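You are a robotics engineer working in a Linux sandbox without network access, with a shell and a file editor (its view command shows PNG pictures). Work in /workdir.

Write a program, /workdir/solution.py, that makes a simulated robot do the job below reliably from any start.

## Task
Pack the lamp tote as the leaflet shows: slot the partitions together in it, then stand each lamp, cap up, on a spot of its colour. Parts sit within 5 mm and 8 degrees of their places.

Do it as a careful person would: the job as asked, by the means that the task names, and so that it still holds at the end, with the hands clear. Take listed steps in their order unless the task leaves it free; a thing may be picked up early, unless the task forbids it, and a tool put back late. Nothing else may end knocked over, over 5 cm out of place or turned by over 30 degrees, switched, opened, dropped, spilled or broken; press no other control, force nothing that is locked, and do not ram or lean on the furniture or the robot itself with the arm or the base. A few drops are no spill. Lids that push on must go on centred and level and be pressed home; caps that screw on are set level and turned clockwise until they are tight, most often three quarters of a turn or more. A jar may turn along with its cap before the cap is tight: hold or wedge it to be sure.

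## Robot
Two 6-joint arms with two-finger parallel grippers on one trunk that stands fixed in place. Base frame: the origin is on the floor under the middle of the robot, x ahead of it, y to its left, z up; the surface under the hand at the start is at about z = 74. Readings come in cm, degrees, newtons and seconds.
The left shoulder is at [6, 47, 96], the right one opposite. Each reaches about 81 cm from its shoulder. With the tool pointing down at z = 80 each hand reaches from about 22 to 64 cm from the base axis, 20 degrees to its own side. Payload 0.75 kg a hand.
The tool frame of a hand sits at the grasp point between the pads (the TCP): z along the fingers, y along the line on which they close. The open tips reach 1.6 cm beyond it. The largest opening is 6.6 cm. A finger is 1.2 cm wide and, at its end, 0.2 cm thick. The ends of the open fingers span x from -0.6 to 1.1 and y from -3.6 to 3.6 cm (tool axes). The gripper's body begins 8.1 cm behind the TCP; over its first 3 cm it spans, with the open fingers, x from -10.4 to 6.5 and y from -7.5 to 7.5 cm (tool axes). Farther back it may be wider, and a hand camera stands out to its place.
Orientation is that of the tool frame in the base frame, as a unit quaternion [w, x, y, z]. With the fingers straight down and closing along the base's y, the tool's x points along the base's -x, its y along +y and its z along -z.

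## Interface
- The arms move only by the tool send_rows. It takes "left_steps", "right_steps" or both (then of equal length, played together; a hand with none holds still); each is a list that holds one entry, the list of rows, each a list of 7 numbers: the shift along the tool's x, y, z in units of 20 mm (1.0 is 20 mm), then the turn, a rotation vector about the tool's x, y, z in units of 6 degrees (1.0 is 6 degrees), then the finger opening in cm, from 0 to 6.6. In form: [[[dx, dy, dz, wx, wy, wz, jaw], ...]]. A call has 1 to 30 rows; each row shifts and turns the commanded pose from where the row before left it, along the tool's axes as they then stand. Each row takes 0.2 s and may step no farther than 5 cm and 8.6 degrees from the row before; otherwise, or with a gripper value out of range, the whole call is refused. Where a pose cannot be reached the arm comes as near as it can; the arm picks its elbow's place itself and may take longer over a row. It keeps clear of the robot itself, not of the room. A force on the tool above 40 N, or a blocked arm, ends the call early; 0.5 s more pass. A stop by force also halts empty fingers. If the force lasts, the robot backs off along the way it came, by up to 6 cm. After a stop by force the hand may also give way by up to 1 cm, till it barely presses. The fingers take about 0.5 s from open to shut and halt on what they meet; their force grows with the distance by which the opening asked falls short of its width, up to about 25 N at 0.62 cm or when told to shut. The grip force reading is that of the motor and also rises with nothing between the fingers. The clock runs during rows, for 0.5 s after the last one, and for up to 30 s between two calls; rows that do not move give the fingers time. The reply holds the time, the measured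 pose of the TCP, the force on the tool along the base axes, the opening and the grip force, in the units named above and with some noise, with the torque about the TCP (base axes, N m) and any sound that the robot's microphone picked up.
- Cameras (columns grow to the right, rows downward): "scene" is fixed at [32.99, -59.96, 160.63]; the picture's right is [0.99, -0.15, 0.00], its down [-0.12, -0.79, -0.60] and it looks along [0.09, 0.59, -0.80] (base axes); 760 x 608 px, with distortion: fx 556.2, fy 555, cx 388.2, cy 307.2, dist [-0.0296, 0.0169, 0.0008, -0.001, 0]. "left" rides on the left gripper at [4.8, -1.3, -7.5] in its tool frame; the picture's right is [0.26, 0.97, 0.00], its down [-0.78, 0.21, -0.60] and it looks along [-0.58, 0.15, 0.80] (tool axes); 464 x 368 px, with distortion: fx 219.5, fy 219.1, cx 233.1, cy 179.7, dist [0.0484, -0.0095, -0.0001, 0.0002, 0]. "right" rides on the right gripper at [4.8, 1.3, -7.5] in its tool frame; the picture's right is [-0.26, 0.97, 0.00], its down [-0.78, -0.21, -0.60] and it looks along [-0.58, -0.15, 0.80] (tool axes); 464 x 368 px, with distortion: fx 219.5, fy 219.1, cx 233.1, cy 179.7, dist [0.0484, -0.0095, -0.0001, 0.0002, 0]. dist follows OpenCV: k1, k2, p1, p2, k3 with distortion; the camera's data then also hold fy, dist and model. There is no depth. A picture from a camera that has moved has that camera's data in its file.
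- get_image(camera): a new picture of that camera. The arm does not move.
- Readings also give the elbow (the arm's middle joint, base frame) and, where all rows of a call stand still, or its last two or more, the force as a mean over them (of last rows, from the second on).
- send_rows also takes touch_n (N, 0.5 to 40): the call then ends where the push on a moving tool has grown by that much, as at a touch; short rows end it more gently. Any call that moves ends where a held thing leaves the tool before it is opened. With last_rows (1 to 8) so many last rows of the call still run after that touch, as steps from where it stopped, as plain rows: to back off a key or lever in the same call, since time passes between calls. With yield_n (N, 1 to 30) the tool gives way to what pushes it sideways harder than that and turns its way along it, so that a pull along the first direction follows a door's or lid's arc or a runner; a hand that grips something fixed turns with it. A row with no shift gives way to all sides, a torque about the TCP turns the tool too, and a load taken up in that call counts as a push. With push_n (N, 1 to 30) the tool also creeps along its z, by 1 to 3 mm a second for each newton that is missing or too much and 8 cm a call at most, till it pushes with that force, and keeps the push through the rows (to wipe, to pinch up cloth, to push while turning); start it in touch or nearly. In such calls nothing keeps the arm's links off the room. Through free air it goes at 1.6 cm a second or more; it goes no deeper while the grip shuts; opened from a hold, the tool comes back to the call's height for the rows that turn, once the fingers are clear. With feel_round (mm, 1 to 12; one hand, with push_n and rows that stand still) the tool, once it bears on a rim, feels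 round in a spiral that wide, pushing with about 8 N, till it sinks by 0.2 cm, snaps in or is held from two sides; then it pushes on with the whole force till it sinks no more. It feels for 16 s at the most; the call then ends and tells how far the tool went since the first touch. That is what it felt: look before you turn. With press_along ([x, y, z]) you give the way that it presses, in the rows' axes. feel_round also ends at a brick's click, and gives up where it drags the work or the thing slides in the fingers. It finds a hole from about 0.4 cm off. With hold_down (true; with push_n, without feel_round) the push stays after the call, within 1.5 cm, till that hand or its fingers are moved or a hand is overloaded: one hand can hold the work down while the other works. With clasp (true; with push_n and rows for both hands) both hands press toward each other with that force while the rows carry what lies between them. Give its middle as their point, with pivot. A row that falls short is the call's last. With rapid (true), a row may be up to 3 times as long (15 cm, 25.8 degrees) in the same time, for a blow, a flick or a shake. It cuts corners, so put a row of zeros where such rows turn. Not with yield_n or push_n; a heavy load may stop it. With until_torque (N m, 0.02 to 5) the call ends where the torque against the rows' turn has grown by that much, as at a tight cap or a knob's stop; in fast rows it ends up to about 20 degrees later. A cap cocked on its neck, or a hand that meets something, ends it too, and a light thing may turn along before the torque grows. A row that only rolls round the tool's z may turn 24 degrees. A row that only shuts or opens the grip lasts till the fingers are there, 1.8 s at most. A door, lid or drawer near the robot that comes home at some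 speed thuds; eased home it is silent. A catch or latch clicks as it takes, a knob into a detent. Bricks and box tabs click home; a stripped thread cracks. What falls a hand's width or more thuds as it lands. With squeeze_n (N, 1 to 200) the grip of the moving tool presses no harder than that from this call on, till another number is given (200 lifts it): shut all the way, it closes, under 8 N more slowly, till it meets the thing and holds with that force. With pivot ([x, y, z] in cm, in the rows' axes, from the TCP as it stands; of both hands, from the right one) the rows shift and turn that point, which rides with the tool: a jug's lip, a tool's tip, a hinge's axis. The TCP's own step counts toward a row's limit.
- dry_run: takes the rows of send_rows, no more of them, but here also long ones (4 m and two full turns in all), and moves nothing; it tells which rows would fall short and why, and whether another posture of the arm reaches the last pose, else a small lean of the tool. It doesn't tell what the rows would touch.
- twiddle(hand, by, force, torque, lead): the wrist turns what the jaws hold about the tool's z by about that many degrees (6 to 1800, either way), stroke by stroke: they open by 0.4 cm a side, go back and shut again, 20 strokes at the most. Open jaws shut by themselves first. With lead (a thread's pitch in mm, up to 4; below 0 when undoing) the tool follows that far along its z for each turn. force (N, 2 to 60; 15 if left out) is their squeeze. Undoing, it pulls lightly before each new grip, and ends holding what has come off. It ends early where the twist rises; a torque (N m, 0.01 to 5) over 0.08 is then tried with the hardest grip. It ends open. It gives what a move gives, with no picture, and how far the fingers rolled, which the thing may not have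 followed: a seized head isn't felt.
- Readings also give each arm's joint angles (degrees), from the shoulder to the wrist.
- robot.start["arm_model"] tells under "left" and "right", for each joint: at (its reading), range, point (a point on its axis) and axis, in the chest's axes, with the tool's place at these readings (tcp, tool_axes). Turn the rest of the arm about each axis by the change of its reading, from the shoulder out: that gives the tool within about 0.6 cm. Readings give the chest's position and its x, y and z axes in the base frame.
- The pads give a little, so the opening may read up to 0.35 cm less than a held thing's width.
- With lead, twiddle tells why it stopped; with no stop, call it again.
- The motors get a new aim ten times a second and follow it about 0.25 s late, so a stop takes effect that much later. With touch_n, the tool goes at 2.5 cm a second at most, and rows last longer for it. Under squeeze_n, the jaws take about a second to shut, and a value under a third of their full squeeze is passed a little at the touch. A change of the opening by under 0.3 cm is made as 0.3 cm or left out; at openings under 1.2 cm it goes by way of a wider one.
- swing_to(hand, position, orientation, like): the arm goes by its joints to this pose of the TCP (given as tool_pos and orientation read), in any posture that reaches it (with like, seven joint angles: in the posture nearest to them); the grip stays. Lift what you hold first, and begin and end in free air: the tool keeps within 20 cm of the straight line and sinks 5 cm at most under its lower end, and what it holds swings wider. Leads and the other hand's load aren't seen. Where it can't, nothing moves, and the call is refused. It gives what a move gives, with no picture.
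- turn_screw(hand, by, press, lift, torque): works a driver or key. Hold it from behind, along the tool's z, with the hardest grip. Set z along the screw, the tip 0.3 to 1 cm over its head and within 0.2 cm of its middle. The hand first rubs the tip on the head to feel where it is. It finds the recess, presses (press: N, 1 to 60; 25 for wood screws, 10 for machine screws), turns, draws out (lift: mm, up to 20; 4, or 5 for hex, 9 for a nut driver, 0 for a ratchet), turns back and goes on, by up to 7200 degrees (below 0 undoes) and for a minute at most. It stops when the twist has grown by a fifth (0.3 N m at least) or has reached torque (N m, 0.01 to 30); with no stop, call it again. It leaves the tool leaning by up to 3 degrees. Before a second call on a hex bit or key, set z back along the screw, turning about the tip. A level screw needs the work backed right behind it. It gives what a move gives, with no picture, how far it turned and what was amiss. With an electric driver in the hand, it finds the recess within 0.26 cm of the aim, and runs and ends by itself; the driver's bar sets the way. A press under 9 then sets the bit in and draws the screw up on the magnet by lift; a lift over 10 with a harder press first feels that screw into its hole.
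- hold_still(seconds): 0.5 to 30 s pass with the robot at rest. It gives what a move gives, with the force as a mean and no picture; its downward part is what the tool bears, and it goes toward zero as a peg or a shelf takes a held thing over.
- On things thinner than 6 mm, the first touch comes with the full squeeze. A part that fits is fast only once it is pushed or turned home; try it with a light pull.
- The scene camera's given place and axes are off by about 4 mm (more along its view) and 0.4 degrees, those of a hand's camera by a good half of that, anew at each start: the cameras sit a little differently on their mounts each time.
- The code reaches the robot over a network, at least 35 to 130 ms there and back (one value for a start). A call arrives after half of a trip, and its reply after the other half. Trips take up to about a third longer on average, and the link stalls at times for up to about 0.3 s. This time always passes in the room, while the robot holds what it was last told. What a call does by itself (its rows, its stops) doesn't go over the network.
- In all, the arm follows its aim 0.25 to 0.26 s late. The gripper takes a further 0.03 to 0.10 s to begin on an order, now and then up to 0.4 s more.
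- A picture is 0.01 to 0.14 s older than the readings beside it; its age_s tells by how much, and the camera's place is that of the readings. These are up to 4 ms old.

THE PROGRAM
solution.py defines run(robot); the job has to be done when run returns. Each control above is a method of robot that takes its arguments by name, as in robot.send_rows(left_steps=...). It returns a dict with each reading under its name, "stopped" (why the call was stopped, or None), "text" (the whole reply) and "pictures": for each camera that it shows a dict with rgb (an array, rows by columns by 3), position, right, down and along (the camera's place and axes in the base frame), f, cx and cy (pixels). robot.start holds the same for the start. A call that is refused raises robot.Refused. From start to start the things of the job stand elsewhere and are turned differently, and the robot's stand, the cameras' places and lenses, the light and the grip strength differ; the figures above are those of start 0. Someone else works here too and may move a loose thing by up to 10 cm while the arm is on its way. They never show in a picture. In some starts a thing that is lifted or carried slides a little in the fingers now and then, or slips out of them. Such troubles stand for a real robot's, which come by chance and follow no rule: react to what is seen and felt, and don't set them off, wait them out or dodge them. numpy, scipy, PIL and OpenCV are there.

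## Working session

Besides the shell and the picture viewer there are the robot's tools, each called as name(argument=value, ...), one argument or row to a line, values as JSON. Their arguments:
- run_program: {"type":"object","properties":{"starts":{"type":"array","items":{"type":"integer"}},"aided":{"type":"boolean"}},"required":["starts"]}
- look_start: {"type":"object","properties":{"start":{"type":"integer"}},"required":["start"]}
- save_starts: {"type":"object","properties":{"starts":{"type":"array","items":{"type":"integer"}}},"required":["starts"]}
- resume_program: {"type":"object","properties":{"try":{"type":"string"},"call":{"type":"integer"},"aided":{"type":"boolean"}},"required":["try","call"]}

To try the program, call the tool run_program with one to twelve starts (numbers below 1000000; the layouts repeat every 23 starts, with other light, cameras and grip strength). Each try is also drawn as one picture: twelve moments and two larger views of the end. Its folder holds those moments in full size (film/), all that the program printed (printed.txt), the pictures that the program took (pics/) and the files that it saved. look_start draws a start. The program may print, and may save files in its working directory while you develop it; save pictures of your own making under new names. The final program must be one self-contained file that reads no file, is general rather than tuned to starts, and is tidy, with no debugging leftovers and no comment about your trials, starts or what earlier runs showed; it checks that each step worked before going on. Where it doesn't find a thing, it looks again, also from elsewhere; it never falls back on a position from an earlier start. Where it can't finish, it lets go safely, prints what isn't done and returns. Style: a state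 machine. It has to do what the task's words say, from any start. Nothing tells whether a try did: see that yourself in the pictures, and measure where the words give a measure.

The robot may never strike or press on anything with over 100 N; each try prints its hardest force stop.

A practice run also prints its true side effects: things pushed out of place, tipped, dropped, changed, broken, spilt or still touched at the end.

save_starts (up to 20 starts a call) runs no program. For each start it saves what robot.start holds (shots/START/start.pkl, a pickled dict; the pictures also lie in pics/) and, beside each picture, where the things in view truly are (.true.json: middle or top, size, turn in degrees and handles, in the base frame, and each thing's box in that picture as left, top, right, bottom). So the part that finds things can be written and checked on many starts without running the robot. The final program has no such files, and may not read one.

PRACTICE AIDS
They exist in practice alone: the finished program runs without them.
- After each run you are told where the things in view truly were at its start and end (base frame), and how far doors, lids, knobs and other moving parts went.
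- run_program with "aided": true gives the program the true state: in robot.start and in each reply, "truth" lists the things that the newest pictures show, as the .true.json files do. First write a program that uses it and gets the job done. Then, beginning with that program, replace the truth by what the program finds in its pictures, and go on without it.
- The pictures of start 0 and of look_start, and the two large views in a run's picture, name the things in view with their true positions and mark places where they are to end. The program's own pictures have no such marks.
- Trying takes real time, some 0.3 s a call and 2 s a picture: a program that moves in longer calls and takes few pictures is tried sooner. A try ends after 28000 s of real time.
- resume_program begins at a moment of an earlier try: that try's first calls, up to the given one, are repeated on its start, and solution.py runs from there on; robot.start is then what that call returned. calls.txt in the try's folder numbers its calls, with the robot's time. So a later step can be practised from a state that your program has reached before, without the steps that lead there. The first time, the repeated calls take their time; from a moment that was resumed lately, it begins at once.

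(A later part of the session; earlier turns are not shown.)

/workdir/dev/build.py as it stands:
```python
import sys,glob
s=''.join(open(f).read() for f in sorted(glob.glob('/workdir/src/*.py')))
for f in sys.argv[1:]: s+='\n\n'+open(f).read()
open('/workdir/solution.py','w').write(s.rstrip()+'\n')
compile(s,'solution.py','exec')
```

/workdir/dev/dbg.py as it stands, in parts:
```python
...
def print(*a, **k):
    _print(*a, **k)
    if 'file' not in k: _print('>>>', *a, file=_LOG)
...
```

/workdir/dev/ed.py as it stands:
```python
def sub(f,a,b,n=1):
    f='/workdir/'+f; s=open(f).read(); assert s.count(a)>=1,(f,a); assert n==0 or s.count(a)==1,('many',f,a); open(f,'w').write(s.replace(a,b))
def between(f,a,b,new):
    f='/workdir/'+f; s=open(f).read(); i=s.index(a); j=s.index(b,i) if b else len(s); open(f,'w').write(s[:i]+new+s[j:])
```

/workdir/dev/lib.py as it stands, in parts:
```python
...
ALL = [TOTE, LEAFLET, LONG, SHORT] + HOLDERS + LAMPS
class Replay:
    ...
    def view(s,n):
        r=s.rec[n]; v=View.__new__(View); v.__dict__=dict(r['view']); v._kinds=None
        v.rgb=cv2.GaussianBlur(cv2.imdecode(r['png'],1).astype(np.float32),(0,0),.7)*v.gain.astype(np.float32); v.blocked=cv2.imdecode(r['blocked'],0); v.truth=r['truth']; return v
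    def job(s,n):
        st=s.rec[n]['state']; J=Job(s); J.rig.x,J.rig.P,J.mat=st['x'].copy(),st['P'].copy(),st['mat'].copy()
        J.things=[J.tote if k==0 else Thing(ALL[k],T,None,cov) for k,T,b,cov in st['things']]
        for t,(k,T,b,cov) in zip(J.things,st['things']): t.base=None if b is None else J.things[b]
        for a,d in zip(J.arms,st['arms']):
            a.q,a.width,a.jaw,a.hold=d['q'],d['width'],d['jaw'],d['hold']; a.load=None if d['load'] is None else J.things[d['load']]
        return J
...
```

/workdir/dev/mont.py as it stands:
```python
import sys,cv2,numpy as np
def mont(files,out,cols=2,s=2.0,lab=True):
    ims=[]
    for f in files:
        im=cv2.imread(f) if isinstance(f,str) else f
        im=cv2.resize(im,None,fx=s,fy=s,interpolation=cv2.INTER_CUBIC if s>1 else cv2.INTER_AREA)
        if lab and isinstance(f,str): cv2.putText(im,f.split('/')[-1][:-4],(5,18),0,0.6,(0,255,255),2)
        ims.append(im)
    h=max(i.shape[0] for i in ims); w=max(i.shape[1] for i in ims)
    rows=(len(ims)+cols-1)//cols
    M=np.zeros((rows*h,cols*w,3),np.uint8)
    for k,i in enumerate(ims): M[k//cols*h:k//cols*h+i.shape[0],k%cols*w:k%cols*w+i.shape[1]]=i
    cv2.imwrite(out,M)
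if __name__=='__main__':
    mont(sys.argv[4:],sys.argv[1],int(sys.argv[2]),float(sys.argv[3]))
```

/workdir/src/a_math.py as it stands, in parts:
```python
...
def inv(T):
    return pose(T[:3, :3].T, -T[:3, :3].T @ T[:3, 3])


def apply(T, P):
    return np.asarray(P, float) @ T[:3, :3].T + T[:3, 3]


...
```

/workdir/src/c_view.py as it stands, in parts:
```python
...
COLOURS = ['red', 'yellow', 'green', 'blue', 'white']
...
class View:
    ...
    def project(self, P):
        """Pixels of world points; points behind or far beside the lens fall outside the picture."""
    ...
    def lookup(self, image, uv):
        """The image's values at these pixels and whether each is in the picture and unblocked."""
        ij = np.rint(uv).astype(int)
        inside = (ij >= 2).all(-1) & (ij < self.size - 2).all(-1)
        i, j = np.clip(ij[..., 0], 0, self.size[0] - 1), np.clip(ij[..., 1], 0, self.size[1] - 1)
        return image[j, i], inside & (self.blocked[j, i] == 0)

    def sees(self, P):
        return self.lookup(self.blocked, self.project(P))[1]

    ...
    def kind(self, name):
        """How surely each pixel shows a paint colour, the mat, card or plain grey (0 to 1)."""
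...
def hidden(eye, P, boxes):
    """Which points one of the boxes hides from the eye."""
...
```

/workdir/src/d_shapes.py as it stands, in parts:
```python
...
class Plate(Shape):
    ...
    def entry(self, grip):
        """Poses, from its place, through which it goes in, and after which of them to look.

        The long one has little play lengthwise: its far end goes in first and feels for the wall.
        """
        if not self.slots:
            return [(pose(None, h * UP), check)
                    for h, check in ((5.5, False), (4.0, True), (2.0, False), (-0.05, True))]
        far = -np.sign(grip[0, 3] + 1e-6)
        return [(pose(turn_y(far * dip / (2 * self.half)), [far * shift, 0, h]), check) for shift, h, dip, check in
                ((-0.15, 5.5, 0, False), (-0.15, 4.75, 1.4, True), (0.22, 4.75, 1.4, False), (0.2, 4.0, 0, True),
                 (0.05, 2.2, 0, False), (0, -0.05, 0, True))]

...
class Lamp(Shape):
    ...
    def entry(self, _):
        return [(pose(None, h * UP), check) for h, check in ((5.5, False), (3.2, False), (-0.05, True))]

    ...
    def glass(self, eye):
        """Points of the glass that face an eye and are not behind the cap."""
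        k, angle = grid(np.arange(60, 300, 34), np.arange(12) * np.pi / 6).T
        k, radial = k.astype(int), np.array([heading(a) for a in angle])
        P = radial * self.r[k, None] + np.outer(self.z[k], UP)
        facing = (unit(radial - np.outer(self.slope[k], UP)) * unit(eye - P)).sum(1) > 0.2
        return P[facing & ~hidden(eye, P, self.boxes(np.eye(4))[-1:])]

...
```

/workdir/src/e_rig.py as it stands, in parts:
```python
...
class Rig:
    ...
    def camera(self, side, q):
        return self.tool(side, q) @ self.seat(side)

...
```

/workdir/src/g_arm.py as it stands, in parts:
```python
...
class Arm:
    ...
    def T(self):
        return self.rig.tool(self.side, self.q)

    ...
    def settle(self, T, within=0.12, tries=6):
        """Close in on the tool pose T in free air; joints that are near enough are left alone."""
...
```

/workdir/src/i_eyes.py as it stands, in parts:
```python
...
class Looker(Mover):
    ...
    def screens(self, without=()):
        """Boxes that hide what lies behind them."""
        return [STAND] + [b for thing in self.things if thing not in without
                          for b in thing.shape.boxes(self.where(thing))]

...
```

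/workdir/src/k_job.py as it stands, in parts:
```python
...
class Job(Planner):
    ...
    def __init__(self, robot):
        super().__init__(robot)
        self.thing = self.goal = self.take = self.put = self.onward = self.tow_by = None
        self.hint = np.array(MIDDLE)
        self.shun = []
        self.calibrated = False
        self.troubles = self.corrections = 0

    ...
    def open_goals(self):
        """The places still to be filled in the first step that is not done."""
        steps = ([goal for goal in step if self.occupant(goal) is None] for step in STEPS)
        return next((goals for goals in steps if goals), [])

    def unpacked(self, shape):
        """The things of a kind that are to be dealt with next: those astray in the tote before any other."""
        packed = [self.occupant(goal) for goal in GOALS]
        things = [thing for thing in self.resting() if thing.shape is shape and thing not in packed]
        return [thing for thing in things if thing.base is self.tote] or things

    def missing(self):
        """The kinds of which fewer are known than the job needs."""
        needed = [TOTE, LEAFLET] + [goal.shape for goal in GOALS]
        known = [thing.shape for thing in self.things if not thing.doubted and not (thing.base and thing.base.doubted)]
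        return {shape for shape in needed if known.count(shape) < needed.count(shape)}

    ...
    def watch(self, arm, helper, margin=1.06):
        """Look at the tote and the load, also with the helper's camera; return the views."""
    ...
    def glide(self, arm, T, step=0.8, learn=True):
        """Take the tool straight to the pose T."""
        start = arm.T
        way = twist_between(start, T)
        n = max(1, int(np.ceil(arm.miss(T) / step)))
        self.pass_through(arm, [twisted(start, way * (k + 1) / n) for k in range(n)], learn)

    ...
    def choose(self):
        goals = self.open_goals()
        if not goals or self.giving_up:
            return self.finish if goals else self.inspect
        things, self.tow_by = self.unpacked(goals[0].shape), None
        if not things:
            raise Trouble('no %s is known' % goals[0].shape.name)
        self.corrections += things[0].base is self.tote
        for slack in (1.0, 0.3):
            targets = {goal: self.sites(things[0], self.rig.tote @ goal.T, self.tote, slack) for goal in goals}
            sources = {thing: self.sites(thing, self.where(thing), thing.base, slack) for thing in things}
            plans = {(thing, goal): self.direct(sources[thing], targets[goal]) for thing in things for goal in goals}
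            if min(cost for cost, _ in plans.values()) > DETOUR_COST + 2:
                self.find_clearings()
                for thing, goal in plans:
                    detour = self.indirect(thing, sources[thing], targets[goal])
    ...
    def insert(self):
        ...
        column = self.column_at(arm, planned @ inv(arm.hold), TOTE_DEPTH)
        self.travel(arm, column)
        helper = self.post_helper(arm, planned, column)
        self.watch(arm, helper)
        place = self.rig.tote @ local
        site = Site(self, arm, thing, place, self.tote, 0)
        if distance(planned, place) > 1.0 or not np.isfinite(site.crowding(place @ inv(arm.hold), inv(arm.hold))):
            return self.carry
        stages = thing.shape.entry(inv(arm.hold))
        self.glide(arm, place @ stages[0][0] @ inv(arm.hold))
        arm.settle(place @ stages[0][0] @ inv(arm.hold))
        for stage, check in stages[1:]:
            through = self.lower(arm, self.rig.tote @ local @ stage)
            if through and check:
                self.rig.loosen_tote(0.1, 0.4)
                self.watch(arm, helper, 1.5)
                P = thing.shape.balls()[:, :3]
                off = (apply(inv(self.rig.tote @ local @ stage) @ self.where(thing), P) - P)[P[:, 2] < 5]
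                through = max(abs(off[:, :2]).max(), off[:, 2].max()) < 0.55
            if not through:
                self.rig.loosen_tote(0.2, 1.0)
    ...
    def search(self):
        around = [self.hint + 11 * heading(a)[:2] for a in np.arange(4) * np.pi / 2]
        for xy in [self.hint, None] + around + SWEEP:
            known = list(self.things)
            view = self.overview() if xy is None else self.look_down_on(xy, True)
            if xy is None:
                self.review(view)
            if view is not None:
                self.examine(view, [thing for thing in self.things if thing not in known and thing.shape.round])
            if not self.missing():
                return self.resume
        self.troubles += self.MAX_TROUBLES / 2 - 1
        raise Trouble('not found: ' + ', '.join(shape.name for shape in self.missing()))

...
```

```bash
cd /workdir && python - <<'EOF'
import sys; sys.path.insert(0,'dev')
from ed import *
sub('src/d_shapes.py','((-0.15, 5.5, 0, False), (-0.15, 4.75','((-0.15, 5.5, 0, True), (-0.15, 4.75')
sub('src/k_job.py','''        stages = thing.shape.entry(inv(arm.hold))
        self.glide(arm, place @ stages[0][0] @ inv(arm.hold))
        arm.settle(place @ stages[0][0] @ inv(arm.hold))
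        for stage, check in stages[1:]:
''','''        (above, check), *stages = thing.shape.entry(inv(arm.hold))
        self.glide(arm, place @ above @ inv(arm.hold))
        if check:
            self.watch(arm, helper)
        arm.settle(self.rig.tote @ local @ above @ inv(arm.hold))
        for stage, check in stages:
''')
EOF
for s in 1001 1007 1010; do cat runs/023_start$s/printed.txt; grep -n swing runs/023_start$s/calls.txt | cut -c1-100; done; head -5 runs/023_start1001/calls.txt | cut -c1-200
```

```text
Trouble in insert: the red lamp does not go in
The tote is packed.
2:2 1.1 s swing_to
4:4 6.8 s swing_to
222:222 497.9 s swing_to
224:224 500.9 s swing_to
Trouble in insert: the white lamp does not go in
Trouble in fetch: the white lamp is not seen in its place
The tote is packed.
2:2 1.0 s swing_to
4:4 7.2 s swing_to
463:463 1035.9 s swing_to
465:465 1040.5 s swing_to
488:488 1085.7 s swing_to
490:490 1088.8 s swing_to
Trouble in fetch: the red lamp is not seen in its place
The tote is packed.
2:2 0.9 s swing_to
4:4 5.9 s swing_to
259:259 597.0 s swing_to
261:261 599.9 s swing_to
1 0.1 s get_image
2 1.1 s swing_to
3 5.9 s send_rows
4 6.8 s swing_to
5 9.6 s send_rows
```

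```bash
cd /workdir && ls runs/023_start1001/pics/2[0-4]*.png | xargs -n1 basename | tr '\n' ' '; echo; ls runs/023_start1007/pics/4[4-9]*.png runs/023_start1007/pics/5*.png| xargs -n1 basename | tr '\n' ' '; echo;  ls runs/023_start1010/pics/2[4-9]*.png | xargs -n1 basename | tr '\n' ' '; sed -n 205,240p runs/023_start1001/calls.txt | tr '\n' ';'; sed -n 445,475p runs/023_start1007/calls.txt | tr '\n' ';'
```

```text
201_left.png 202_right.png 206_left.png 207_right.png 210_left.png 211_right.png 213_right.png 215_right.png 222_left.png 223_right.png 226_left.png 227_right.png 230_left.png 231_right.png 235_left.png 236_right.png 238_right.png 240_right.png 245_right.png 
440_left.png 445_left.png 449_right.png 450_left.png 457_right.png 458_left.png 461_right.png 462_left.png 466_right.png 468_right.png 473_right.png 476_left.png 477_right.png 481_left.png 482_right.png 485_left.png 486_right.png 489_left.png 491_left.png 495_left.png 501_right.png 502_left.png 512_right.png 513_left.png 520_right.png 521_left.png 529_right.png 530_left.png 533_right.png 534_left.png 539_right.png 545_left.png 549_left.png 552_left.png 556_left.png 558_right.png 560_right.png 564_right.png 567_left.png 568_right.png 573_left.png 574_right.png 577_left.png 578_right.png 580_left.png 582_left.png 584_right.png 587_right.png 
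240_left.png 241_right.png 245_left.png 246_right.png 248_right.png 250_right.png 257_left.png 258_right.png 263_left.png 264_right.png 267_left.png 268_right.png 271_left.png 272_right.png 274_left.png 277_left.png 281_left.png 285_right.png 286_left.png 293_right.png 294_left.png 297_right.png 298_left.png 205 453.0 s send_rows;206 455.6 s send_rows;207 457.2 s send_rows;208 461.3 s send_rows;209 461.4 s get_image;210 468.1 s send_rows;211 468.9 s send_rows;212 475.6 s send_rows;213 478.8 s send_rows;214 483.9 s send_rows;215 484.0 s get_image;216 484.1 s get_image;217 487.1 s send_rows;218 489.1 s send_rows;219 491.8 s send_rows;220 494.8 s send_rows;221 497.0 s send_rows;222 497.9 s swing_to;223 500.1 s send_rows;224 500.9 s swing_to;225 504.8 s send_rows;226 507.2 s send_rows;227 509.7 s send_rows;228 509.8 s get_image;229 510.0 s get_image;230 512.8 s send_rows;231 515.4 s send_rows;232 518.5 s send_rows;233 518.6 s get_image;234 518.7 s get_image;235 520.1 s send_rows;236 522.9 s send_rows;237 523.1 s get_image;238 523.2 s get_image;239 528.6 s send_rows;240 528.7 s get_image;445 992.3 s get_image;446 998.2 s send_rows;447 1004.8 s send_rows;448 1008.4 s send_rows;449 1014.5 s send_rows;450 1014.5 s get_image;451 1014.6 s get_image;452 1017.4 s send_rows;453 1019.4 s send_rows;454 1021.4 s send_rows;455 1023.4 s send_rows;456 1025.4 s send_rows;457 1027.4 s send_rows;458 1029.3 s send_rows;459 1032.0 s send_rows;460 1034.7 s send_rows;461 1034.8 s get_image;462 1034.9 s get_image;463 1035.9 s swing_to;464 1039.7 s send_rows;465 1040.5 s swing_to;466 1042.7 s send_rows;467 1045.1 s send_rows;468 1047.6 s send_rows;469 1047.7 s get_image;470 1047.7 s get_image;471 1050.7 s send_rows;472 1052.7 s send_rows;473 1054.7 s send_rows;474 1056.7 s send_rows;475 1059.3 s send_rows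;
```

```bash
cd /workdir && cat > dev/near.py <<'EOF'
import sys,glob; sys.path.insert(0,'/workdir/dev')
from mont import mont
d=glob.glob('/workdir/runs/'+sys.argv[1])[0]; call=int(sys.argv[2]); a,b=int(sys.argv[3]),int(sys.argv[4])
g=[int(l.split()[0]) for l in open(d+'/calls.txt') if 'get_image' in l]
f=sorted(glob.glob(d+'/pics/*.png'),key=lambda p:int(p.split('/')[-1].split('_')[0]))[3:]
print(len(g),len(f)); k=sum(c<call for c in g); print([(g[i],f[i].split('/')[-1]) for i in range(k-a,min(len(g),k+b))])
mont(f[k-a:k+b],'/workdir/tmp/%s.png'%(sys.argv[5] if len(sys.argv)>5 else 'a'),3 if a+b>4 else 2,1.0 if a+b>4 else 1.4)
EOF
python dev/near.py 023_start1001 222 2 4 a; python dev/near.py 023_start1007 463 4 5 b
```

```text
168 168
[(215, '252_left.png'), (216, '253_right.png'), (228, '266_left.png'), (229, '267_right.png'), (233, '271_left.png'), (234, '272_right.png')]
195 195
[(450, '501_right.png'), (451, '502_left.png'), (461, '512_right.png'), (462, '513_left.png'), (469, '520_right.png'), (470, '521_left.png'), (477, '529_right.png'), (478, '530_left.png'), (481, '533_right.png')]
```

View /workdir/tmp/a.png

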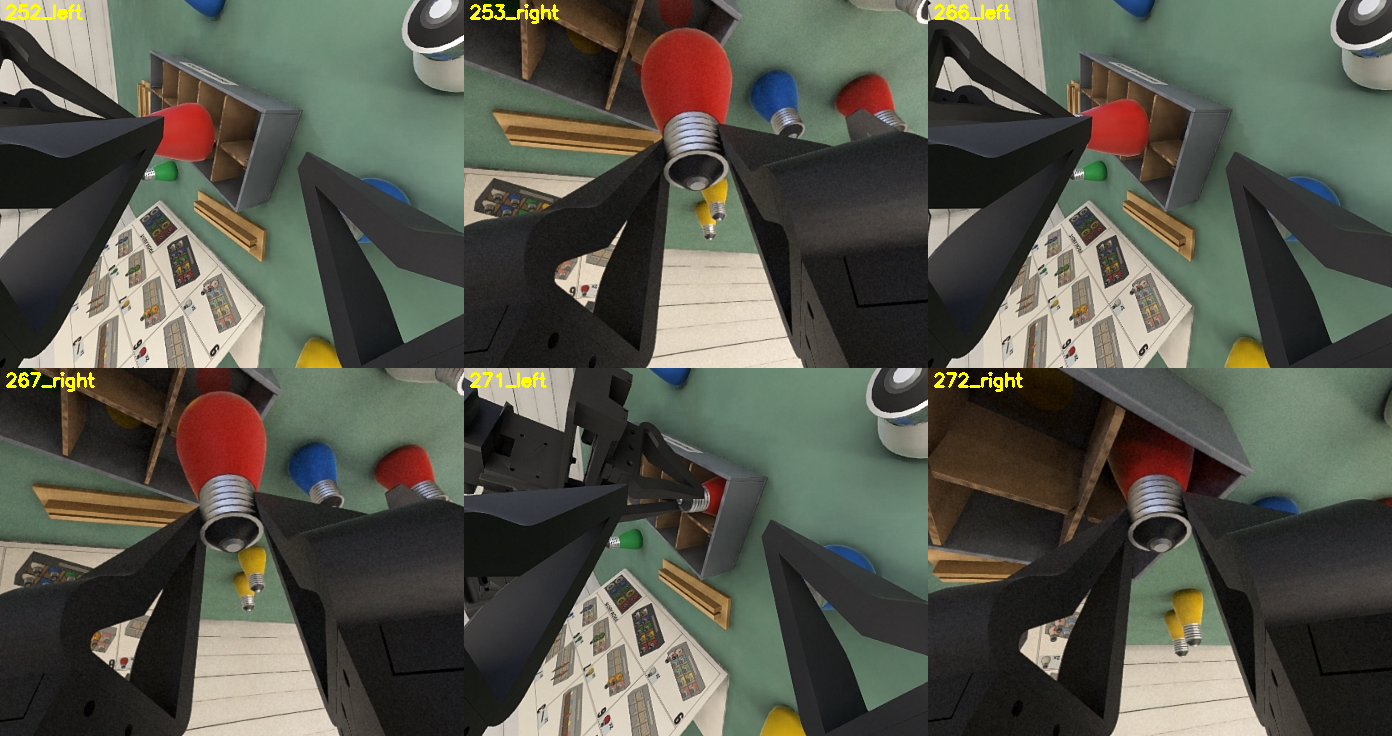

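View /workdir/tmp/b.png

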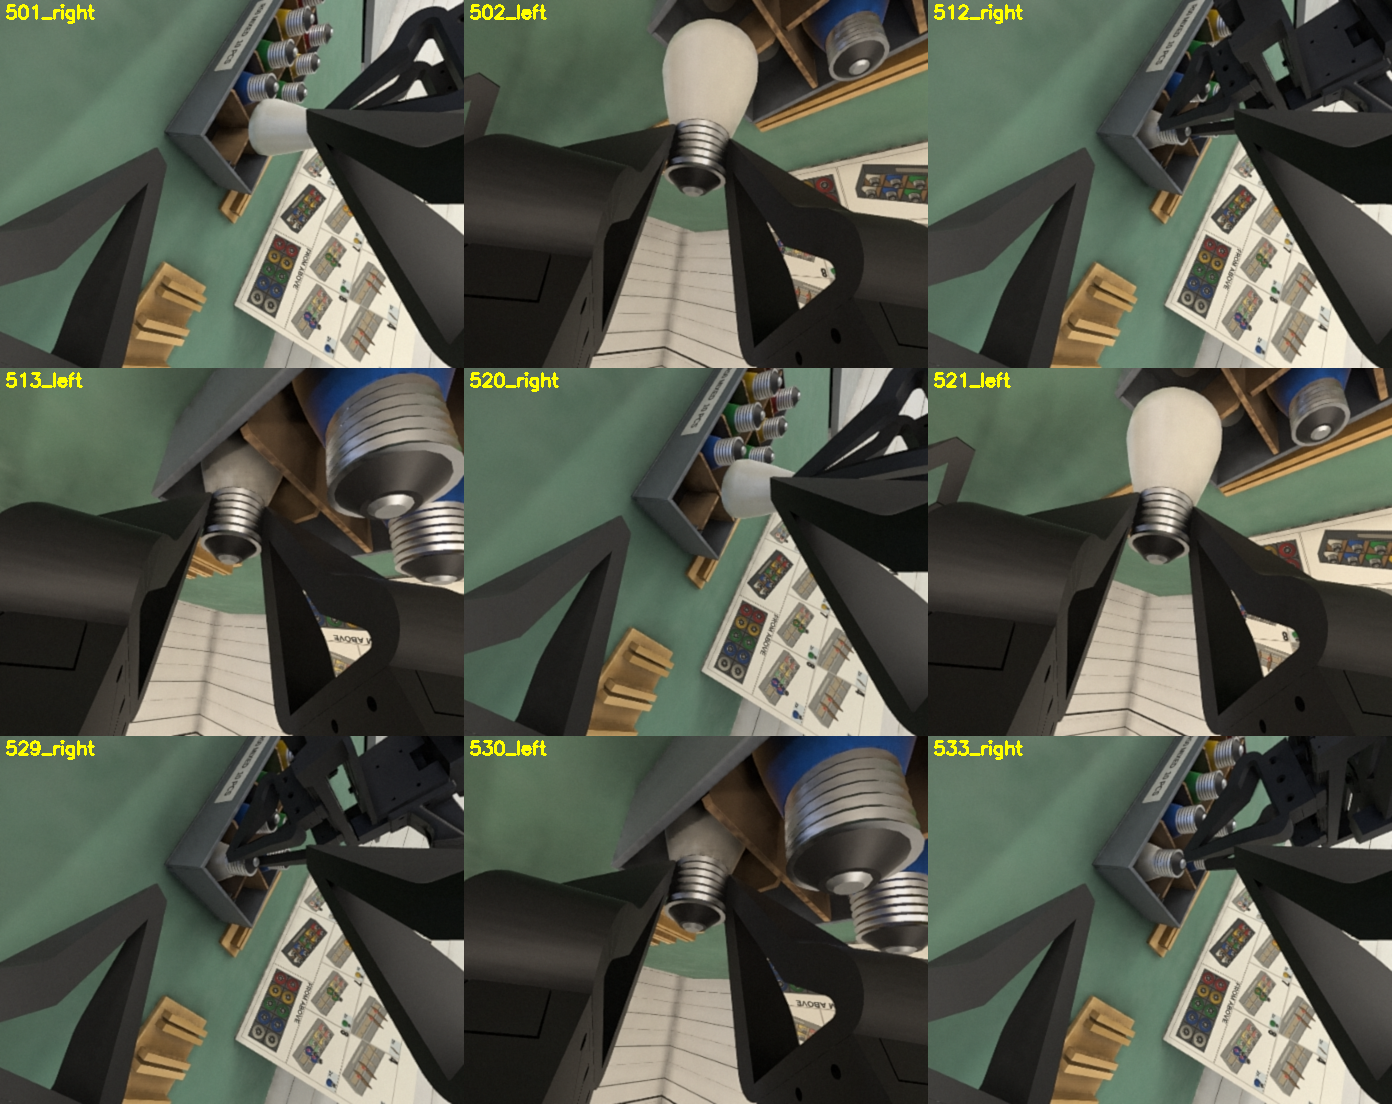

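```bash
cd /workdir && cat > dev/paint3.py <<'EOF'
import sys; sys.path.insert(0,'/workdir/dev')
from lib import *
import os
res=[]
for d in sorted(glob.glob('/workdir/runs/0*')):
    run=d.split('/')[-1]
    if run[:3] not in ('019','021','022','025'): continue
    r=Replay(run)
    for n in range(10,len(r.rec)-1):
        a,b=r.rec[n]['state']['things'],r.rec[n+1]['state']['things']
        new=[t for t in b if ALL[t[0]].round and t[2] is None and not any(x[0]==t[0] and np.linalg.norm(x[1][:3,3]-t[1][:3,3])<2 for x in a)]
        if not new or any(x['load'] is not None for x in r.rec[n]['state']['arms']): continue
        J=r.job(n+1); v=r.view(n)
        if v.side!='scene': v.T=J.rig.camera(v.side,v.q)
        for t in J.things:
            if any(t.T is x[1] for x in new):
                eye=v.T[:3,3]; P=apply(t.T,t.shape.glass(apply(inv(t.T),eye))); uv=v.project(P[v.sees(P)&~hidden(eye,P,J.screens([t]))])
                s=np.array([v.lookup(v.kind(c),uv)[0].sum()/(len(uv)+4) for c in COLOURS]); res.append((s[t.shape.colour],run,n,t.shape.name,len(uv),s))
print(len(res))
for x in sorted(res,key=first)[:14]: print(x[1:])
EOF
OMP_NUM_THREADS=1 python dev/paint3.py
```

```text
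306
('022_start70', 16, 'green lamp', 22, array([0.   , 0.   , 0.514, 0.   , 0.   ], dtype=float32))
('021_start41', 16, 'red lamp', 25, array([0.555, 0.   , 0.   , 0.   , 0.008], dtype=float32))
('022_start78', 16, 'blue lamp', 30, array([0.   , 0.   , 0.   , 0.563, 0.   ], dtype=float32))
('021_start48', 15, 'yellow lamp', 19, array([0.   , 0.565, 0.   , 0.   , 0.   ], dtype=float32))
('019_start16', 25, 'red lamp', 30, array([0.604, 0.   , 0.   , 0.   , 0.   ], dtype=float32))
('021_start45', 25, 'green lamp', 17, array([0.   , 0.   , 0.606, 0.   , 0.   ], dtype=float32))
('021_start53', 15, 'red lamp', 17, array([0.607, 0.   , 0.   , 0.   , 0.   ], dtype=float32))
('022_start75', 15, 'red lamp', 32, array([0.629, 0.   , 0.   , 0.   , 0.002], dtype=float32))
('021_start49', 18, 'yellow lamp', 18, array([0.   , 0.633, 0.   , 0.   , 0.   ], dtype=float32))
('019_start11', 18, 'red lamp', 25, array([0.64 , 0.   , 0.   , 0.   , 0.007], dtype=float32))
('022_start90', 15, 'red lamp', 31, array([0.648, 0.   , 0.   , 0.   , 0.   ], dtype=float32))
('019_start14', 15, 'red lamp', 41, array([0.669, 0.   , 0.   , 0.   , 0.   ], dtype=float32))
('019_start13', 15, 'red lamp', 18, array([0.676, 0.   , 0.   , 0.   , 0.   ], dtype=float32))
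('022_start88', 17, 'blue lamp', 38, array([0.   , 0.   , 0.   , 0.688, 0.   ], dtype=float32))
```

```bash
cd /workdir && python - <<'EOF'
import sys; sys.path.insert(0,'dev')
from ed import *
sub('src/k_job.py','''        self.shun = []
        self.calibrated''','''        self.shun, self.put_off = [], set()
        self.calibrated''')
sub('src/k_job.py','''        """The kinds of which fewer are known than the job needs."""''','''        """The kinds of which fewer are known than the job needs, but for lamps to be sought when their turn comes."""''')
sub('src/k_job.py','''known.count(shape) < needed.count(shape)}''','''known.count(shape) < needed.count(shape)} - self.put_off''')
sub('src/k_job.py','''        if not things:
            raise Trouble''','''        if not things:
            self.put_off.clear()
            raise Trouble''')
sub('src/k_job.py','''        self.troubles += self.MAX_TROUBLES / 2 - 1
''','''        if all(shape.round and (self.unpacked(shape) or shape is not self.open_goals()[0].shape)
               for shape in self.missing()):
            self.put_off |= self.missing()
            return self.resume
        self.troubles += self.MAX_TROUBLES / 2 - 1
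''')
EOF
python dev/build.py && python dev/lint.py; python dev/build.py dev/dbg.py
```

```text
2411 lines
```

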